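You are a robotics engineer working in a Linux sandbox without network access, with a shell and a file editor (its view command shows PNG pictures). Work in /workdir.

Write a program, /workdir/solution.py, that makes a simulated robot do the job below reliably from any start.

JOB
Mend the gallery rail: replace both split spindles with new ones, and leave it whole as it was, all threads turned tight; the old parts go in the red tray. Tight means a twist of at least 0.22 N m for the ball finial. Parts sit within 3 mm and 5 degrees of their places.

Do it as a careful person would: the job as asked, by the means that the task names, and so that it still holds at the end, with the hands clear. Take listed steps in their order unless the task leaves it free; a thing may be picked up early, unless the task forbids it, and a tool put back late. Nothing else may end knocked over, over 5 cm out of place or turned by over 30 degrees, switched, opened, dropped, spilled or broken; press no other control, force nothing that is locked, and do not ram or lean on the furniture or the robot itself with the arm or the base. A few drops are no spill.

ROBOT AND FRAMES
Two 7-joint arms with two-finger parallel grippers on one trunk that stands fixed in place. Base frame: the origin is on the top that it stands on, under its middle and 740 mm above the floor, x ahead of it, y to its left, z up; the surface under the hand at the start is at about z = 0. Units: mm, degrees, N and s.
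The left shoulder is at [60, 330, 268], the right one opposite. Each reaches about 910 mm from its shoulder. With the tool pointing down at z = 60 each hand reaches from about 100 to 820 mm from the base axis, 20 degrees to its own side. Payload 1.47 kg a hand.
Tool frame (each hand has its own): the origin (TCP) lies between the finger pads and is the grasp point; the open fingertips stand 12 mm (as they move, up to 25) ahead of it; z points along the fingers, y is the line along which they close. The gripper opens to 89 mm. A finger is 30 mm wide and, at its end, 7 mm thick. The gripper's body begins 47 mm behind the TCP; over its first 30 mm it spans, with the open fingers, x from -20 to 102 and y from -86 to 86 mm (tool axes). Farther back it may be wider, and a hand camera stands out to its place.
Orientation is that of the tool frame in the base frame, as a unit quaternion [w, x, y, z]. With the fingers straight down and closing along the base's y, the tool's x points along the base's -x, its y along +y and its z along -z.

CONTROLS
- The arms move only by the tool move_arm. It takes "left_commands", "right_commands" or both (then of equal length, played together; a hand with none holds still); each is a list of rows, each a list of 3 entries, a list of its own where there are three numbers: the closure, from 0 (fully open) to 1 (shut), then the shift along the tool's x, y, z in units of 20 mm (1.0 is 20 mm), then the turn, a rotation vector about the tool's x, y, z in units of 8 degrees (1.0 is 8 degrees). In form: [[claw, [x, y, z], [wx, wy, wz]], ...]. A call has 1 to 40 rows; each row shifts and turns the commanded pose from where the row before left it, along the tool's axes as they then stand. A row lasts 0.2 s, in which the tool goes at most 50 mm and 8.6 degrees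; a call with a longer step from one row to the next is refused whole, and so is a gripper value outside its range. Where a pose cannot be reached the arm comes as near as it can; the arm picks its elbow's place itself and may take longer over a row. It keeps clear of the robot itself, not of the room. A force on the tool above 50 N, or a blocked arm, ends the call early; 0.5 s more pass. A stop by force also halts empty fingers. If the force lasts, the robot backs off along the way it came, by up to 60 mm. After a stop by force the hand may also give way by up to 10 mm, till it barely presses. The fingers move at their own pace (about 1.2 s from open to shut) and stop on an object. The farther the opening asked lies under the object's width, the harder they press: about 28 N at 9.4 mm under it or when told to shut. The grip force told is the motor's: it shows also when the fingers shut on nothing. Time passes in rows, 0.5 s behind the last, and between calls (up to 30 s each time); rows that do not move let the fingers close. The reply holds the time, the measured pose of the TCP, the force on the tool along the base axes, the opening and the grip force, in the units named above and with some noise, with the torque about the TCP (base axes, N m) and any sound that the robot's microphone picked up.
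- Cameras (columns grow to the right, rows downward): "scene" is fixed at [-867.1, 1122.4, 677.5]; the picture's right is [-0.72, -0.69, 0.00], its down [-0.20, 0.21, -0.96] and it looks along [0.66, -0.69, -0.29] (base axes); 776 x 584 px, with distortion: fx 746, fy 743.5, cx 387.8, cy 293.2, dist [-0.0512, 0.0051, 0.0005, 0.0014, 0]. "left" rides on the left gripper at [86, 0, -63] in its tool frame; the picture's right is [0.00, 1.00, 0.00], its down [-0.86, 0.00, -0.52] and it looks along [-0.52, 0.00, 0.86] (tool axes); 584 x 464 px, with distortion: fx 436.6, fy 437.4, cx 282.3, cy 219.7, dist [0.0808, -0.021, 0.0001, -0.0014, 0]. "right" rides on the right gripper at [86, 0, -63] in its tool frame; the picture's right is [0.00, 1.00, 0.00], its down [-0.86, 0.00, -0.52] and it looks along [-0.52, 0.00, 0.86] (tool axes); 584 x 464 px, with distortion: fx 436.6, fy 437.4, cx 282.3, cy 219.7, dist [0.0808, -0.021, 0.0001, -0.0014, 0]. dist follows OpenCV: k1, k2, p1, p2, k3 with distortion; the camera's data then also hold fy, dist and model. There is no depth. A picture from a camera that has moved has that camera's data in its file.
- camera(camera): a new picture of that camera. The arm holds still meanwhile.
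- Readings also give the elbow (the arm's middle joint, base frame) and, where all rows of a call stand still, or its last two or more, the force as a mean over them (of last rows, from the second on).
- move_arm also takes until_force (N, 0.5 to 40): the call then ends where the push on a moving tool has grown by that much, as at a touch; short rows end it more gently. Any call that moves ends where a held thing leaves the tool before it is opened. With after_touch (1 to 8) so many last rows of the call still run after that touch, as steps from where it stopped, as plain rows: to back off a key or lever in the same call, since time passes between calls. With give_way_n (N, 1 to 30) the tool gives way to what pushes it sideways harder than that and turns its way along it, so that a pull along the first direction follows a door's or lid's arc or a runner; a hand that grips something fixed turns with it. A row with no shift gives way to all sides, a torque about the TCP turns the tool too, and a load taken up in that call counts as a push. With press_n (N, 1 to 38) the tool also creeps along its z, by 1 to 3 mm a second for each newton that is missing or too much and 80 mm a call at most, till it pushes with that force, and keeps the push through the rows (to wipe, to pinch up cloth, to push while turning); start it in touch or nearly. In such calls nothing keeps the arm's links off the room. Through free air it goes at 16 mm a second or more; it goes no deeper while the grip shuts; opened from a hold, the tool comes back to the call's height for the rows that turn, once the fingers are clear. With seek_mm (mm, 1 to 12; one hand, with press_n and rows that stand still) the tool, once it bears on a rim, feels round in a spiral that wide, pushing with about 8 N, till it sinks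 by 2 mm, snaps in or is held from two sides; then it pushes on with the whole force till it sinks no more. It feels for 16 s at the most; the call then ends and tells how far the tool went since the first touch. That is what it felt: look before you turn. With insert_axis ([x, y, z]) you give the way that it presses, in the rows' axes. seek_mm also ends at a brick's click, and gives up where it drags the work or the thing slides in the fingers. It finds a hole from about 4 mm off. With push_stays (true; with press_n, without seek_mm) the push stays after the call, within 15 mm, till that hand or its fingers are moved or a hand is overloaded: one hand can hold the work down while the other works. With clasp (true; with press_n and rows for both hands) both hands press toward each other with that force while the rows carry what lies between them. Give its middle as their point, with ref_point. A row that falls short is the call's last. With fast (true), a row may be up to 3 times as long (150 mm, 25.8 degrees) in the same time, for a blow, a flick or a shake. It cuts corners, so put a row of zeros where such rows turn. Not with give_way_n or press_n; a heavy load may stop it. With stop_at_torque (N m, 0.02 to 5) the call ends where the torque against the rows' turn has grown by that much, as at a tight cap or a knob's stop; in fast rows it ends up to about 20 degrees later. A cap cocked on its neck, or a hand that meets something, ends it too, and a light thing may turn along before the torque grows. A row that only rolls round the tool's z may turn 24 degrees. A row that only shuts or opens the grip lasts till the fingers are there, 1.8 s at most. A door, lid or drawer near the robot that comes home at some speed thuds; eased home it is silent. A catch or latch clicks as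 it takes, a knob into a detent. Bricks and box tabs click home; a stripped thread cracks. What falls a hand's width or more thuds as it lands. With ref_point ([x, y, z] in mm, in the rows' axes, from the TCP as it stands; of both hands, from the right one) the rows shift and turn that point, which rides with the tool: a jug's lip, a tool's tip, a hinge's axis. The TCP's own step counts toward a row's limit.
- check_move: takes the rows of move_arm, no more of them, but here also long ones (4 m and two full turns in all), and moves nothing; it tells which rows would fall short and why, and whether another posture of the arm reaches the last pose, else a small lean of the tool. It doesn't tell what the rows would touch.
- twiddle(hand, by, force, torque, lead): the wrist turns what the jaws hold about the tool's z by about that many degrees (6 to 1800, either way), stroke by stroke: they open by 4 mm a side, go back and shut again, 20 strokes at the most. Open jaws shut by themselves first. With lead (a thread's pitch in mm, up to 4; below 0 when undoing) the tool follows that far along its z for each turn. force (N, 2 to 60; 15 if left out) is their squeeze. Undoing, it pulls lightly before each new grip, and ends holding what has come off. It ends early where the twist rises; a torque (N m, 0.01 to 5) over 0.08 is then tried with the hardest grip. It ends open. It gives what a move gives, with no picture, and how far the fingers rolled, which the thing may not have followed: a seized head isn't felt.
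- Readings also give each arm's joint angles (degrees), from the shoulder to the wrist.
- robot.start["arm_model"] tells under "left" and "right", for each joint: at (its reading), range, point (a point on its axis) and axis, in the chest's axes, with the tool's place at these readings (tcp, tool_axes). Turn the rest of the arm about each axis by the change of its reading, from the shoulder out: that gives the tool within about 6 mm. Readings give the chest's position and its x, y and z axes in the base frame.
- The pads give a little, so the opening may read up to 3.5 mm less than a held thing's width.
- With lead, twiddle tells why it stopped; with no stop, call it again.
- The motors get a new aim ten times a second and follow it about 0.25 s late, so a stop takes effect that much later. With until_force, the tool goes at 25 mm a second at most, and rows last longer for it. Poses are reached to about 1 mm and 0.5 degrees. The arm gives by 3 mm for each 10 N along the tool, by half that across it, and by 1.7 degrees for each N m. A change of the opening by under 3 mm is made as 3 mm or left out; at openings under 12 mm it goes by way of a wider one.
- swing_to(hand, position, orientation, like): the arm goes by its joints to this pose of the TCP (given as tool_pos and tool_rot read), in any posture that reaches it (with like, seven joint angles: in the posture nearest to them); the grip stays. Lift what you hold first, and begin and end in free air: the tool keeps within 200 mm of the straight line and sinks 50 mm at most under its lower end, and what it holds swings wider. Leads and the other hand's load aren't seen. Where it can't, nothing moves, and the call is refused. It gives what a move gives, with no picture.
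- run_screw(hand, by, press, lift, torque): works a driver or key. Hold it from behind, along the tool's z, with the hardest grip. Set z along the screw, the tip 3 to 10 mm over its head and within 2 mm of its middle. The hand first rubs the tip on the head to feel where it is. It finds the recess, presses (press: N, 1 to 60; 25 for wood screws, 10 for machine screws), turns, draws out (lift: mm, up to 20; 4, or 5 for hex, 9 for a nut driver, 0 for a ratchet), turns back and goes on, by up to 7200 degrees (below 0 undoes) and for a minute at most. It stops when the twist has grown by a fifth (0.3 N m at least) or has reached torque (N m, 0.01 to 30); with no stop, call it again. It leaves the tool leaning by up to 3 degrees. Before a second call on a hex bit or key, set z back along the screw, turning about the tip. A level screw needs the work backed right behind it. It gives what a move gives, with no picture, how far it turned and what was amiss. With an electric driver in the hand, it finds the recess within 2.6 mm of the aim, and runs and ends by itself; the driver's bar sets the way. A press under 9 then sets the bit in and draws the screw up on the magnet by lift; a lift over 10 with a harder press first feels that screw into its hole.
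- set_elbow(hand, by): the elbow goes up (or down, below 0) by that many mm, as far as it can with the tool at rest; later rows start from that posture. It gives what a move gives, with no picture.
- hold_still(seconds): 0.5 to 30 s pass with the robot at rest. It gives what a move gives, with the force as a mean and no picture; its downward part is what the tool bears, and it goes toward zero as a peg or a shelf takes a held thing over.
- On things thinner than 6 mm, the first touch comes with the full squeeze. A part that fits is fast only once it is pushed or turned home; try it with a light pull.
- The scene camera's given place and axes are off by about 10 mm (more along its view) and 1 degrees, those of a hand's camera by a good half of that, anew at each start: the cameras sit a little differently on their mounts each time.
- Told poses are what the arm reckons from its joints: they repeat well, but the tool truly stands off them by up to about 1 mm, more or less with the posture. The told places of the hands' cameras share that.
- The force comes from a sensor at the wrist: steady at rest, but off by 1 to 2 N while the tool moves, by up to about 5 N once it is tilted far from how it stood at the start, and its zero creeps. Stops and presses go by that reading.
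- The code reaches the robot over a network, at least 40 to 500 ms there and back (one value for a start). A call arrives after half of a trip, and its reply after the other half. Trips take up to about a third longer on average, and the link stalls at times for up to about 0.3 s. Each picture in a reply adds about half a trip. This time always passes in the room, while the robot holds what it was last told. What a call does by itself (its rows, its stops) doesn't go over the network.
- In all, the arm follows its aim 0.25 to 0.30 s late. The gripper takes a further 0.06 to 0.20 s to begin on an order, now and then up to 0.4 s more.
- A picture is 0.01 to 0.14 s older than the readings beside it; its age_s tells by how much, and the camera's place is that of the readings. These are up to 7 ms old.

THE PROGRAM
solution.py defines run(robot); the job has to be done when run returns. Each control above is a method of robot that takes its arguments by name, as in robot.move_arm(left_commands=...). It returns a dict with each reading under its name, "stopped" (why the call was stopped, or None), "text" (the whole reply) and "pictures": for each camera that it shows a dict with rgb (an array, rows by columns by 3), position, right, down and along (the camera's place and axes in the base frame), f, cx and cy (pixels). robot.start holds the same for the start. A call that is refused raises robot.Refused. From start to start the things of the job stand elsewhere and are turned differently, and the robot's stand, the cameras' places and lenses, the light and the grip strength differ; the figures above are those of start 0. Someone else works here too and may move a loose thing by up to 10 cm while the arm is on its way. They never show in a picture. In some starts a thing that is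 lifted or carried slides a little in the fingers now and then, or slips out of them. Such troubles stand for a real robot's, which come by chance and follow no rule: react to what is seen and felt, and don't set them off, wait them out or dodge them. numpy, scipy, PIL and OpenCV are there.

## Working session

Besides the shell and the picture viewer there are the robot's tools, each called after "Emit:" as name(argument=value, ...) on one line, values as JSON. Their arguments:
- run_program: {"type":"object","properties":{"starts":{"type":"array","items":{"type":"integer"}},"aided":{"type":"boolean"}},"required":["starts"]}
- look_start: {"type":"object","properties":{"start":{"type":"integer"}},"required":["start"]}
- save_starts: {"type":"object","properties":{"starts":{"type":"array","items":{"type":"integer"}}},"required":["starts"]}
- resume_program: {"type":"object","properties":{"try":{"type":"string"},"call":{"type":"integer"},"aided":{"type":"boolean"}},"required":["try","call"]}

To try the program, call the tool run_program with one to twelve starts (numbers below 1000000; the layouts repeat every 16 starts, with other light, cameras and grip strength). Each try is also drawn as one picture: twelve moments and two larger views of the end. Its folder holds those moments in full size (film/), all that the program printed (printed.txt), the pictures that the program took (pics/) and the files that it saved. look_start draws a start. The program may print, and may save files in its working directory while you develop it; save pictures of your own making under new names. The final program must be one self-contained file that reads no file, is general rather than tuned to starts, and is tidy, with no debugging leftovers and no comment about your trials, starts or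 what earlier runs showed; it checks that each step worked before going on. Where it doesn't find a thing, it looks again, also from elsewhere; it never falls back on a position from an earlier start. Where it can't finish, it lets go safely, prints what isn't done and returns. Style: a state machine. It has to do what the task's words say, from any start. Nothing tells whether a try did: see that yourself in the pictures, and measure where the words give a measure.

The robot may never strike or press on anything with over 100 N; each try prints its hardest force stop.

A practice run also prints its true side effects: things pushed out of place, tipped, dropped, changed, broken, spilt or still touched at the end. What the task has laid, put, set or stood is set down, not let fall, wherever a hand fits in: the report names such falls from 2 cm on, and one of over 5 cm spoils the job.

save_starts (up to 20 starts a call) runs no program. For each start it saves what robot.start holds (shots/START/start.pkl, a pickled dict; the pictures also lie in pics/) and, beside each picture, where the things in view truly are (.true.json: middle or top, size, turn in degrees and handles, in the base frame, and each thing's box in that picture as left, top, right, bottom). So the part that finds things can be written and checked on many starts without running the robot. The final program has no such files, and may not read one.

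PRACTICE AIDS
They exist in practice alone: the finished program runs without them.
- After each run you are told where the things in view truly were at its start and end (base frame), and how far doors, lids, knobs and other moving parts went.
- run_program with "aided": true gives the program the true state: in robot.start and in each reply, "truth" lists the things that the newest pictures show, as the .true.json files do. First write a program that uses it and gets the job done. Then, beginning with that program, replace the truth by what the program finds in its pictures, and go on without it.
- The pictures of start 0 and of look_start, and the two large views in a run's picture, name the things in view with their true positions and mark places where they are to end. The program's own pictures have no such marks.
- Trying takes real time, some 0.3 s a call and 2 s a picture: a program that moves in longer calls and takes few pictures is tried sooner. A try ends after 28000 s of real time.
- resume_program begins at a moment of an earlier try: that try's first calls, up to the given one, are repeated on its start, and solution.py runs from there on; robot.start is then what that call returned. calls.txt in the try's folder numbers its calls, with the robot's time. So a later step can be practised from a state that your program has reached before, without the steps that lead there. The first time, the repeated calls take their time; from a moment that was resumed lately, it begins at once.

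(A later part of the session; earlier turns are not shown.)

Emit:
run_program(starts=[2], aided=true)

```text
start 2: the program ran to its end; ended at 771 s after 435 calls; force stops 0; side effects: none; picture: runs/012_start2/film.png
truly, at the start (base frame, mm): turned spindle middle [205.0, 240.0, 67.0], turned -90.0 degrees; turned spindle middle [242.0, 403.0, 65.0], turned -90.0 degrees; turned spindle middle [205.0, 130.0, 67.0], turned -90.0 degrees; turned spindle middle [242.0, 347.0, 65.0], turned -90.0 degrees; turned spindle middle [205.0, -35.0, 67.0], turned -90.0 degrees; turned spindle middle [205.0, -90.0, 67.0], turned -90.0 degrees; handrail middle [205.0, 75.0, 122.0], turned -90.0 degrees; ball finial middle [205.0, 75.0, 157.0], turned -90.0 degrees; split spindle middle [205.0, 185.0, 67.0], turned -90.0 degrees; split spindle middle [205.0, 20.0, 67.0], turned -90.0 degrees; scrap tray top [275.0, -245.0, 4.0], turned -90.0 degrees; gallery rail base middle [205.0, 75.0, 72.0], turned -90.0 degrees; red tray middle [275.0, -245.0, 20.0], turned -90.0 degrees
truly, at the end (base frame, mm): turned spindle middle [205.0, 241.0, 68.0], turned -77.0 degrees; turned spindle middle [205.0, 186.0, 70.0], turned -87.0 degrees; turned spindle middle [274.0, -66.0, 37.0], turned -66.0 degrees; turned spindle middle [451.0, 376.0, 11.0], turned -113.0 degrees; turned spindle middle [204.0, -34.0, 79.0], turned -96.0 degrees; turned spindle middle [403.0, 369.0, 11.0], turned 180.0 degrees; handrail middle [335.0, 75.0, 10.0], turned -90.0 degrees; split spindle middle [282.0, -221.0, 15.0], turned 92.0 degrees; split spindle middle [280.0, -276.0, 15.0], turned 90.0 degrees; scrap tray top [275.0, -245.0, 4.0], turned -90.0 degrees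; red tray middle [275.0, -245.0, 20.0], turned -90.0 degrees
SEAT_SPINDLE: the left arm does not reach [201. -90. 115.]
SEAT_SPINDLE: the left arm does not reach [202. -88. 109.]
PARK: there is no free place for the spindle
PARK: there is no free place for the spindle
PARK: there is no free place for the spindle
PARK: there is no free place for the spindle
PARK: there is no free place for the spindle
PARK: there is no free place for the spindle
PARK: there is no free place for the spindle
PARK: there is no free place for the spindle
PARK: there is no free place for the spindle
PARK: there is no free place for the spindle
PARK: there is no free place for the spindle
Not done: a sound spindle is missing from the rail; the handrail is not on; the finial is not on and tight
```

```bash
cd /workdir; ls; ls dev; wc -l dev/p_*.py; cat dev/p_job.py
```

```text
dev
pics
runs
shots
solution.py
start0
view
a1.py
a2.py
build.sh
cam0.py
dump.py
e1.py
e2.py
e3.py
e4.py
e5.py
final.py
h.py
kin.py
lib0.py
mont.py
mounts.pkl
overlay.py
p_arm.py
p_bench.py
p_find.py
p_geom.py
p_head.py
p_job.py
p_parts.py
p_vision.py
t1.py
t2.py
t3.py
t4.py
t5.py
t6.py
t7.py
t8.py
t9.py
  182 dev/p_arm.py
  114 dev/p_bench.py
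   78 dev/p_find.py
   78 dev/p_geom.py
    0 dev/p_head.py
  532 dev/p_job.py
   54 dev/p_parts.py
  184 dev/p_vision.py
 1222 total


# ---------------------------------------------------------------- the job

State = Enum('State', 'SURVEY CHOOSE GRASP UNSCREW LIFT PARK DISCARD SEAT_SPINDLE SEAT_HANDRAIL START_FINIAL TIGHTEN '
                      'SEARCH BACK_OFF FINISH')

THREAD_PITCH = 1.25
TIGHT = 0.35
MOST_STEPS, MOST_SETBACKS = 200, 12

# Grips on turned parts, best first: the angle from the fingers to the part's foot (toward the camera),
# the height on the part that is gripped, and where that lies in the tool frame.
LYING_GRIPS = [(60, 94, (-6, 0, 18)), (75, 94, (-3, 0, 16)), (90, 94, (0, 0, 15)), (-90, 94, (0, 0, 15)),
               (-60, 94, (6, 0, 18)), (120, 94, (6, 0, 18))]
GRIPS = {
    ('spindle', 'new'): [(20, 90, (0, 0, 0)), (40, 92, (0, 0, 6)), (55, 92, (0, 0, 8)), (0, 90, (0, 0, 0))] + LYING_GRIPS,
    ('spindle', 'split'): [(55, 90, (0, 0, 3))] + LYING_GRIPS[:3] + [(30, 90, (0, 0, 3))] + LYING_GRIPS[3:],
    ('finial', 'new'): [(0, 28.5, (0, 0, -1.5)), (-62, 28.5, (3, 0, 12)), (90, 28.5, (0, 0, 9)), (-90, 28.5, (0, 0, 9))],
}


def grip_angle(hold):
    return np.degrees(np.arctan2(-hold[0, 2], -hold[2, 2]))


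class Job:
    """The states of the repair. Each does one step, checks it, and returns the next state."""

    def __init__(self, robot):
        self.robot, self.arms = robot, [Arm(robot, 'left'), Arm(robot, 'right')]
        self.arm = self.fitter = self.clearer = self.arms[0]
        self.bench = self.part = self.errand = self.gauged = None
        self.tight, self.surveys = False, 0

    # ------------------------------------------------------------ moving about

    def arm_near(self, place):
        return self.arms[int(place[1] < 0)]

    def use(self, arm):
        """Gives the bench over to one arm."""
        if arm is not self.arm:
            self.travel(self.arm.resting)
            self.arm = arm

    def swept(self):
        """Points of the hand and its load, in the tool frame."""
        arm = self.arm
        return np.vstack([hand_points(arm.opening)] + ([apply(arm.hold, arm.held.corners)] if arm.held else []))

    def travel(self, target):
        """Goes up, over and down to the target, no higher than what lies between asks."""
        arm, points = self.arm, self.swept()
        heights = self.bench.relief(14, without=arm.held)
        cruise = max(where[2, 3] + 18 - headroom(apply(where, points), heights) for where in arm.path(target, 15))
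        if cruise > arm.aim[2, 3]:
            arm.go(raised(arm.aim, cruise))
        if cruise > target[2, 3]:
            arm.go(raised(target, cruise))
        arm.reach(target)

    def look_at(self, point, yaw, slant, distance):
        """A picture of a point, from farther off if the hand has no room or cannot get there."""
        heights, points = self.bench.relief(14, without=self.arm.held), self.swept()
        for farther in range(0, 240, 30):
            target = self.arm.viewpoint(point, yaw, slant, distance + farther)
            if headroom(apply(target, points), heights) > 15 and self.arm.reaches(raised(self.arm.aim, target[2, 3]), target):
                self.travel(target)
                break
        return self.arm.look()

    def overview(self, attempt):
        """Pictures of the whole table from high up; each further attempt looks from another side."""
        views = []
        for arm in self.arms:
            arm.reach(raised(arm.aim, 400))
        for arm in self.arms:
            for side in (320, 40):
                arm.reach(arm.viewpoint(np.array([300, side * arm.sign, 0]), -90 * arm.sign * (attempt % 3), 15, 480))
                views.append(arm.look())
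            arm.reach(arm.resting)
        return views

    def find_near(self, place, shape, tint):
        """Looks at a place from three sides and returns the parts of that kind that are there."""
        views = [self.look_at(place, self.bench.front + yaw, slant, 320) for yaw, slant in ((60, 28), (0, 40), (-60, 28))]
        return locate(views, shape, tint, place, self.bench.scene)

    def find_tray(self, views):
        for patch in patches(views, 'red', 38, [self.arm.held] * bool(self.arm.held), least=3000):
            where, size = flat_pose(patch)
            if np.all(np.abs(size - [140, 195]) < 35):
                self.bench.tray = Part('tray', 'red', where)
                fit(views, [self.bench.tray], (8, 8, 0, 0, 0, 4), self.bench.scene)
                return
        raise Trouble('the red tray is not to be seen')

    # ------------------------------------------------------------ looking things over

    def survey(self):
        for arm in self.arms:
            arm.unwind()
        self.bench, views = None, self.overview(self.surveys)
        self.surveys += 1
        frames = [where for where, size in map(flat_pose, patches(views, 'dark', 125)) if abs(size[1] - 385) < 40]
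        if not frames:
            raise Trouble('the rail is not to be seen')
        bench = self.bench = Bench(frames[0])
        self.find_tray(views)
        bench.chart_ground(views)
        self.clearer = self.arm_near(bench.tray.place)
        self.fitter = self.arms[self.clearer is self.arms[0]]
        for arm in (self.clearer, self.fitter):
            self.use(arm)
            self.calibrate([view for view in views if view.eye is arm.eye])
        for patch in patches(views, 'new', 50, bench.scene, least=150)[:3]:
            if len(bench.spindles) < len(SLOTS) + 2:
                bench.spindles += self.find_near(patch.mean(axis=0), 'spindle', 'new')
        tints = [part.tint for part in bench.spindles]
        if tints.count('split') != 2 or tints.count('new') < len(SLOTS):
            raise Trouble(f'{tints.count("split")} split and {tints.count("new")} sound spindles are to be seen')
        bench.chart_ground(views)
        return State.CHOOSE

    def calibrate(self, far):
        """Learns from the rail how the camera sits on the hand, where the rail is, and which spindles are split."""
        arm, bench = self.arm, self.bench
        middle, back = bench.base.place + 70 * Z, -arm.sign
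        views = [self.look_at(middle, bench.front, 50, 290)]
        for yaw in (0, 90 * back):
            self.travel(pose(bench.finial.place + 90 * Z, facing(bench.front + yaw)))
            views.append(arm.look())
        views += [self.look_at(middle, bench.front + 180 * back, 22, 340), far[-1]]
        options = dict(spread=(10, 10, 0, 0, 0, 3), mount_spread=(4, 4, 9, 0.6, 0.6, 0.6))
        bench.fit_rail(views, reaches=(48, 32, 22, 14, 9, 5), **options)
        if not bench.spindles:
            for slot in SLOTS:
                kinds = [Part('spindle', tint, bench.seat('spindle', slot)) for tint in ('new', 'split')]
                bench.spindles.append(max(kinds, key=lambda part: cover(views[:1], part, bench.scene)))
        if bench.fit_rail(views, reaches=(8, 5, 3, 2, 2), **options) < 0.6:
            raise Trouble(f'the {arm.side} camera does not make out the rail')

    def examine(self):
        """Looks the rail over from the front and notes where each part on it stands."""
        bench = self.bench
        views = [self.look_at(apply(bench.base.pose, [0, 40 * side, 75]), bench.front + 15 * side, 48, 320) for side in (1, -1)]
        mounted = [part for part in bench.loose if bench.seated(part)]
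        bench.fit_rail(views)
        for part in mounted:
            if not bench.measure(views, part, (0.5, 0.5, 3, 2, 2, 0.5)):
                bench.lose(part)
            elif bench.seated(part):
                part.pose = bench.seat(part.shape, bench.slot_of(part))

    def next_errand(self):
        """The part to take next and what to do with it, or None when all is done."""
        bench = self.bench
        old, empty = bench.old_parts_left(), bench.empty_slots()
        if old or empty or not bench.seated(bench.handrail):
            for part in [bench.finial] + [bench.handrail] * bool(empty):
                if part not in bench.parked:
                    return part, State.PARK
            if old:
                return min(old, key=bench.seated), State.DISCARD
            if empty:
                spares = [part for part in bench.spindles if part.tint == 'new' and not bench.seated(part)]
                return min(spares, key=lambda part: length(part.place - bench.base.place)), State.SEAT_SPINDLE
            return bench.handrail, State.SEAT_HANDRAIL
        return None if self.tight and bench.seated(bench.finial) else (bench.finial, State.START_FINIAL)

    def choose(self):
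        """Checks the rail after the last step and picks the next one."""
        self.examine()
        if self.bench.lost:
            return State.SEARCH
        if not self.next_errand():
            return State.FINISH
        self.part, self.errand = self.next_errand()
        arm = self.clearer if self.errand is State.DISCARD else self.fitter
        if arm is not self.arm:
            self.use(arm)
            return State.CHOOSE
        return State.GRASP

    def search(self):
        """Finds a part that has fallen or was moved, and checks that the others are where they were."""
        bench, part = self.bench, self.bench.lost[0]
        self.arm.held = None
        self.arm.grip(89)
        self.robot.hold_still(seconds=2)
        self.travel(self.arm.resting)
        for attempt in range(3):
            views = self.overview(attempt)
            for other in bench.loose:
                if not bench.seated(other) and cover(views, other, bench.scene) < 0.4:
                    bench.lose(other)
            for patch in patches(views, part.tint, 15, bench.scene, least=40)[:3]:
                if np.median(read(bench.ground, cells(patch))) < 80:
                    self.use(self.arm_near(patch.mean(axis=0) - bench.base.place))
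                    for found in self.find_near(patch.mean(axis=0), part.shape, part.tint):
                        part.pose = found.pose
                        bench.lost.remove(part)
                        return State.CHOOSE
            self.travel(self.arm.resting)
        raise Trouble(f'the {part.shape} is not to be found')

    # ------------------------------------------------------------ taking

    def grips(self, part):
        """Ways to hold the part, as its poses in the tool frame, best first."""
        arm, front = self.arm, self.bench.front
        if part.shape == 'handrail':
            holds = [(abs(along), pose([-along, 0, 25], DOWN @ turn(spin * Z))) for along in (0, -25, -50) for spin in (90, -90)]
            front -= 90 * arm.sign
        else:
            holds = [(100 * rank, pose(at, turn((180 + angle) * Y)) @ pose(-height * Z, turn(spin * Z)))
                     for rank, (angle, height, at) in enumerate(GRIPS[part.shape, part.tint])
                     for spin in np.arange(0, 360, 10) + heading(part.pose[:, 0]) - front]
        rated = []
        for cost, hold in holds:
            tool = part.pose @ inverse(hold)
            if lean(tool @ pose(axes=DOWN)) < 62 and abs(tool[2, 1]) < 0.45:
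                rated.append((cost + abs(arm.yaw_for(tool) - front) / 2 + 150 * abs(tool[2, 1]), hold))
        return [hold for _, hold in sorted(rated, key=lambda entry: entry[0])]

    def plan_grip(self, part):
        """The best grip for which the hand has room and which the arm reaches."""
        arm, heights = self.arm, self.bench.relief(0, without=part)
        points = hand_points(WIDTHS[part.shape] + 18)
        for hold in self.grips(part):
            tool = part.pose @ inverse(hold)
            ready = tool @ pose(-60 * Z)
            room = self.bench.seated(part) or min(headroom(apply(where, points), heights) for where in (tool, ready)) > -1
            if room and arm.reaches(raised(arm.aim, 300), raised(ready, 300), ready, tool):
                return hold
        raise Trouble(f'the {arm.side} hand cannot get at the {part.shape}')

    def grasp(self):
        arm, bench, part = self.arm, self.bench, self.part
        arm.grip(WIDTHS[part.shape] + 20)
        tool = part.pose @ inverse(self.plan_grip(part))
        views = [self.look_at(tool[:3, 3], arm.yaw_for(tool), 15, 220)]
        self.travel(tool @ pose(-60 * Z))
        if not bench.measure(views + [arm.look()], part):
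            raise Dropped(f'the {part.shape} is not where it was')
        tool = part.pose @ inverse(self.plan_grip(part))
        arm.reach(tool @ pose(-45 * Z))
        if arm.go(tool, 5, until_force=8) and length(arm.tool[:3, 3] - tool[:3, 3]) > 4:
            raise Trouble(f'something is in the way of the {part.shape}')
        hold = inverse(arm.tool) @ part.pose
        arm.grip(0)
        if abs(arm.opening - WIDTHS[part.shape]) > 3:
            raise Trouble(f'the fingers did not close on the {part.shape}')
        arm.held, arm.hold = part, shifted(hold, -apply(inverse(arm.tool), self.gripped(part, arm.tool))[1] * Y)
        bench.parked.discard(part)
        self.gauged = self.gauge(arm.look(), arm.hold)
        if part is bench.finial and bench.on_stud():
            return State.TIGHTEN if self.errand is State.START_FINIAL else State.UNSCREW
        return State.LIFT

    @staticmethod
    def gripped(part, tool):
        """The point of the part's middle line that is nearest to the pads."""
        line = part.pose[:3, 1 if part.shape == 'handrail' else 2]
        return part.middle + line * (line @ (tool[:3, 3] - part.middle))

    def gauge(self, view, hold, slides=(0,)):
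        """How the picture shows the held part to lie in the hand, and how well it bears that out."""
        part, tried = self.arm.held, []
        for slide in slides:
            part.pose = shifted(view.tool @ hold, -slide * Z)
            support = fit([view], [part], (3, 0.7, 3, 0.7, 4, 0.7), (), (20, 12, 7, 4, 2, 2), view.tool)
            if part.shape == 'handrail' and not self.bench.seated(part):
                centre_on_hole(view, part)
            tried.append((support, inverse(view.tool) @ part.pose))
        part.pose = view.tool @ self.arm.hold
        return max(tried, key=lambda entry: entry[0])

    def check_hold(self):
        """Looks at the held part and allows for any slide in the fingers. Returns the picture."""
        arm, (support, seen) = self.arm, self.gauged
        view = arm.look()
        now = self.gauge(view, seen)
        if now[0] < 0.8 * support:
            now = self.gauge(view, seen, (0, 6, 12, 18, 24))
        corners = arm.held.corners
        if now[0] > 0.5 * support and length(apply(now[1], corners) - apply(seen, corners), axis=1).max() > 2.5:
            arm.hold, self.gauged = now[1] @ inverse(seen) @ arm.hold, now
            arm.held.pose = arm.tool @ arm.hold
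        return view

    def unscrew(self):
        arm = self.arm
        self.tight = False
        for _ in range(6):
            if 'come off' in arm.twiddle(by=-1800, lead=-THREAD_PITCH):
                return State.LIFT
        raise Trouble('the finial does not come off')

    def lift(self):
        """Draws the part off its seat, and goes on with the errand if the grip suits it."""
        arm, bench, part = self.arm, self.bench, self.part
        socketed = part.shape == 'spindle' and lean(part.pose) < 30
        way = part.pose[:3, 2] if socketed else Z
        if arm.feel(way * (42 if part is bench.handrail else 26), 15, step=5):
            raise Trouble(f'the {part.shape} is stuck')
        if socketed:
            arm.go(shifted(arm.aim, 55 * bench.base.pose[:3, 0] + 8 * Z), 15)
        angle = grip_angle(arm.hold)
        suits = {State.SEAT_SPINDLE: -5 < angle < 65, State.DISCARD: 15 < angle < 125, State.START_FINIAL: abs(angle) < 5,
                 State.SEAT_HANDRAIL: abs(arm.hold[0, 3]) < 35}
        return self.errand if suits.get(self.errand) else State.PARK

    # ------------------------------------------------------------ setting down

    def holding(self, place, yaw, tip=0):
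        """The tool pose, at this yaw, that puts the held part's origin at a place, tipped away from its foot's side."""
        hold, level = self.arm.hold, facing(yaw)
        axis = np.cos(np.radians(tip)) * Z - np.sin(np.radians(tip)) * level[:, 0]
        axes = Rotation.align_vectors([axis, level[:, 1]], [hold[:3, 2], Y], [np.inf, 1])[0].as_matrix()
        return pose(place - axes @ hold[:3, 3], axes)

    def laying(self, middle, yaw, tip):
        """The same with the part's middle over a place, and part or fingers just touching there."""
        tool = self.holding(np.zeros(3), yaw, tip)
        centre = apply(tool @ self.arm.hold @ inverse(self.arm.held.pose), self.arm.held.middle)
        return shifted(tool, middle - [*centre[:2], apply(tool, self.swept())[:, 2].min()])

    def put_down(self, tool):
        """Lowers the part until it rests, lets go of it, and backs off."""
        arm, part = self.arm, self.arm.held
        arm.reach(shifted(tool, 12 * Z))
        if not arm.feel(-30 * Z, 3):
            raise Trouble(f'nothing bears the {part.shape}')
        arm.let_go()
        arm.go(shifted(arm.aim, 50 * Z), 15)

    def parking(self):
        """A tool pose that sets the held part on a free piece of table: upright if the grip allows, else lying."""
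        arm, bench, part = self.arm, self.bench, self.arm.held
        angle, heights = grip_angle(arm.hold), bench.relief(25, without=part)
        if part is bench.handrail:
            wanted, yaws, tip = [120, 0, 0], [-90], 0
        elif part is bench.finial and abs(angle) < 68:
            wanted, yaws, tip = [195, 200 * arm.sign, 0], [0] if abs(angle) < 30 else [-180, -135, -90], 0
        else:
            wanted, yaws, tip = [200, 100 * arm.sign, 0], [-160, -90, -20], 85 * np.sign(angle)
        shifts = sorted(grid(np.arange(-20, 130, 10), np.arange(-200, 201, 10), [0]).reshape(-1, 3), key=length)
        for yaw in yaws:
            first = self.laying(apply(bench.base.pose, wanted), bench.front + yaw * arm.sign, tip)
            points = apply(first, self.swept())
            room = (shifted(first, shift) for shift in shifts if headroom(points + shift, heights) > -0.5)
            for tool in list(islice(room, 1)):
                if arm.reaches(raised(arm.aim, 200), raised(tool, 200), tool):
                    return tool
        raise Trouble(f'there is no free place for the {part.shape}')

    def park(self):
        arm, bench, part = self.arm, self.bench, self.arm.held
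        self.travel(shifted(self.parking(), 30 * Z))
        self.check_hold()
        self.put_down(self.parking())
        part.pose = shifted(part.pose, -apply(part.pose, part.corners)[:, 2].min() * Z)
        if not bench.measure([arm.look()], part, (4, 4, 0.5, 3, 3, 4)):
            raise Dropped(f'the {part.shape} did not stay where it was put')
        if lean(part.pose) < 1:
            bench.parked.add(part)
        return State.CHOOSE

    def tray_lane(self):
        """A tool pose that lays the held spindle along the tray, on the side where the other one is not."""
        arm, bench, tray = self.arm, self.bench, self.bench.tray
        others = [part.middle for part in bench.spindles if part is not arm.held and bench.in_tray(part)] or [bench.base.place]
        lane = max(apply(tray.pose, [[22, 0, 4], [-22, 0, 4]]), key=lambda place: length(place - others[0]))
        inward = wrap(heading(tray.pose[:, 1]), -140 * arm.sign, 180)
        for yaw in inward + arm.sign * np.array([0, 12, 180, 168, 192]):
            tool = self.laying(lane, yaw, 78)
            if arm.reaches(raised(arm.aim, 200), raised(tool, 200), tool):
                return tool
        raise Trouble('the tray is out of reach')

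    def discard(self):
        arm, bench, part = self.arm, self.bench, self.arm.held
        self.travel(shifted(self.tray_lane(), 110 * Z))
        view = self.check_hold()
        fit([view], [bench.tray], (5, 5, 0, 0, 0, 3), bench.scene)
        spilt = patches([view], 'red', 20, bench.scene, least=100)
        if spilt or cover([view], bench.tray, bench.scene) < 0.8:
            self.find_tray([self.look_at(bench.tray.place + side * Y, arm.yaw, 15, 450) for side in (70, -70)])
        tool = self.tray_lane()
        arm.reach(shifted(tool, 70 * Z))
        self.put_down(tool)
        middle, axis = part.middle * [1, 1, 0] + 15 * Z, part.pose[:3, 2] * [1, 1, 0]
        part.pose = pose(middle, axes_along(axis, Z)) @ pose(-56.5 * Z)
        if not bench.measure([self.look_at(middle, arm.yaw, 15, 280)], part, (8, 8, 0.5, 1, 1, 8)):
            raise Dropped('the split spindle is not where it was laid')
        return State.CHOOSE

    def lower_into(self, place, yaw, hover, force):
        """Lowers the held part from `hover` mm over its seat until it bears. Returns the gap that is left."""
        arm = self.arm
        arm.reach(self.holding(place + hover * Z, yaw))
        arm.feel(-(hover + 8) * Z, force, step=1.5)
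        self.check_hold()
        return arm.held.place[2] - place[2]

    def seat_part(self, slot, yaw, hover):
        """Lets the held part down onto its tenon or tenons, feeling for them if it does not go home at once."""
        arm, bench, part = self.arm, self.bench, self.arm.held
        for attempt in range(4):
            place = bench.seat(part.shape, slot)[:3, 3]
            arm.reach(self.holding(place + (hover + 15) * Z, yaw), 15)
            view = self.check_hold()
            if part.shape == 'spindle':
                face = bench.base.pose @ pose([0, slot, BASE_TOP])
                hole = find_hole(view, face, (5, 5))
                place = place if hole is None else place + face[:3, :3] @ hole
            gap = self.lower_into(place, yaw, hover, 7)
            if gap > 2 and (attempt or gap < 8):
                arm.press(10, **({'seek_mm': 4} if attempt else {}))
                gap = part.place[2] - place[2]
            if gap < 2:
                arm.let_go()
                part.pose = bench.seat(part.shape, slot)
                arm.go(shifted(arm.aim, 60 * Z), 15)
                return State.CHOOSE
            arm.go(shifted(arm.aim, (hover + 15 - gap) * Z), 10)
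        raise Trouble(f'the {part.shape} does not go home')

    def seat_spindle(self):
        bench = self.bench
        slot = min(bench.empty_slots(), key=lambda slot: slot * self.arm.sign)
        self.travel(self.holding(apply(bench.seat('spindle', slot), [60, 0, 31]), bench.front))
        self.check_hold()
        return self.seat_part(slot, bench.front, 16)

    def seat_handrail(self):
        yaw = self.bench.front - 90 * self.arm.sign
        self.travel(self.holding(self.bench.seat('handrail')[:3, 3] + 50 * Z, yaw))
        return self.seat_part(0, yaw, 35)

    def start_finial(self):
        """Sets the finial on the stud and turns it until a light pull shows that the thread has caught."""
        arm, bench = self.arm, self.bench
        yaw = bench.front + 60
        self.travel(self.holding(bench.seat('finial')[:3, 3] + 30 * Z, yaw))
        for attempt in range(3):
            place = bench.seat('finial')[:3, 3]
            arm.reach(self.holding(place + 30 * Z, yaw))
            self.check_hold()
            if lean(arm.hold @ pose(axes=DOWN)) > 4 or length(arm.hold[:2, 3]) > 3.5:
                return State.PARK
            axis = pose(place - facing(yaw) @ arm.hold[:3, 3], facing(yaw))
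            arm.reach(shifted(axis, 16 * Z))
            arm.feel(-20 * Z, 3, step=1)
            if attempt:
                arm.press(6, seek_mm=4)
            arm.press(5, roll=135)
            if arm.feel(6 * Z, 8, step=1):
                arm.feel(-3 * Z, 3, step=1)
                return State.TIGHTEN
            arm.go(shifted(arm.aim, 15 * Z), 5)
        raise Trouble('the finial does not catch its thread')

    def tighten(self):
        arm = self.arm
        arm.held = None
        for _ in range(6):
            if 'rose to the torque' in arm.twiddle(by=1800, lead=THREAD_PITCH, torque=TIGHT):
                self.tight = True
                break
        arm.grip(60)
        arm.go(shifted(arm.aim, 60 * Z), 15)
        self.bench.finial.pose = self.bench.seat('finial')
        if not self.tight:
            raise Trouble('the finial does not come tight')
        return State.CHOOSE

    # ------------------------------------------------------------ trouble, and the end

    def back_off(self):
        """Gets clear after a step that went wrong; what is in the hand is then set down."""
        arm = self.arm
        if not self.bench or not self.part:
            return State.SURVEY
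        if arm.held and arm.feel(45 * Z, 15, step=5):
            arm.let_go()
        if arm.held:
            return State.PARK
        arm.grip(max(arm.opening, WIDTHS[self.part.shape] + 20))
        arm.go(shifted(arm.aim, 60 * Z), 15)
        arm.unwind()
        return State.SEARCH if self.bench.lost else State.CHOOSE

    def finish(self):
        """Lets go of anything held where it is borne, takes the hands clear, and tells what is left undone."""
        for arm in (self.arm, *self.arms):
            with suppress(Trouble, self.robot.Refused):
                if arm.held:
                    arm.feel(-arm.aim[2, 3] * Z, 3, step=5)
                    arm.let_go()
            with suppress(Trouble, self.robot.Refused):
                arm.go(raised(arm.aim, 400))
                arm.go(arm.resting)
        print(self.report())

    def report(self):
        bench = self.bench
        if not bench or not self.part:
            return 'Not done: the rail, the spares and the tray were not all found; nothing was touched.'
        undone = {'a split spindle is not in the tray': bench.old_parts_left(),
                  'a sound spindle is missing from the rail': bench.empty_slots(),
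                  'the handrail is not on': not bench.seated(bench.handrail),
                  'the finial is not on and tight': not (self.tight and bench.seated(bench.finial))}
        return 'Not done: ' + '; '.join(what for what, so in undone.items() if so) if any(undone.values()) else 'The rail is mended.'


def run(robot):
    job, state, setbacks = Job(robot), State.SURVEY, 0
    for _ in range(MOST_STEPS):
        if state is State.FINISH or setbacks > MOST_SETBACKS:
            break
        try:
            state = getattr(job, state.name.lower())()
        except (Trouble, robot.Refused) as trouble:
            print(f'{state.name}: {trouble}')
            setbacks += 1
            if isinstance(trouble, Dropped):
                job.bench.lose(job.part)
            state = State.SEARCH if isinstance(trouble, Dropped) else State.BACK_OFF
    job.finish()
```

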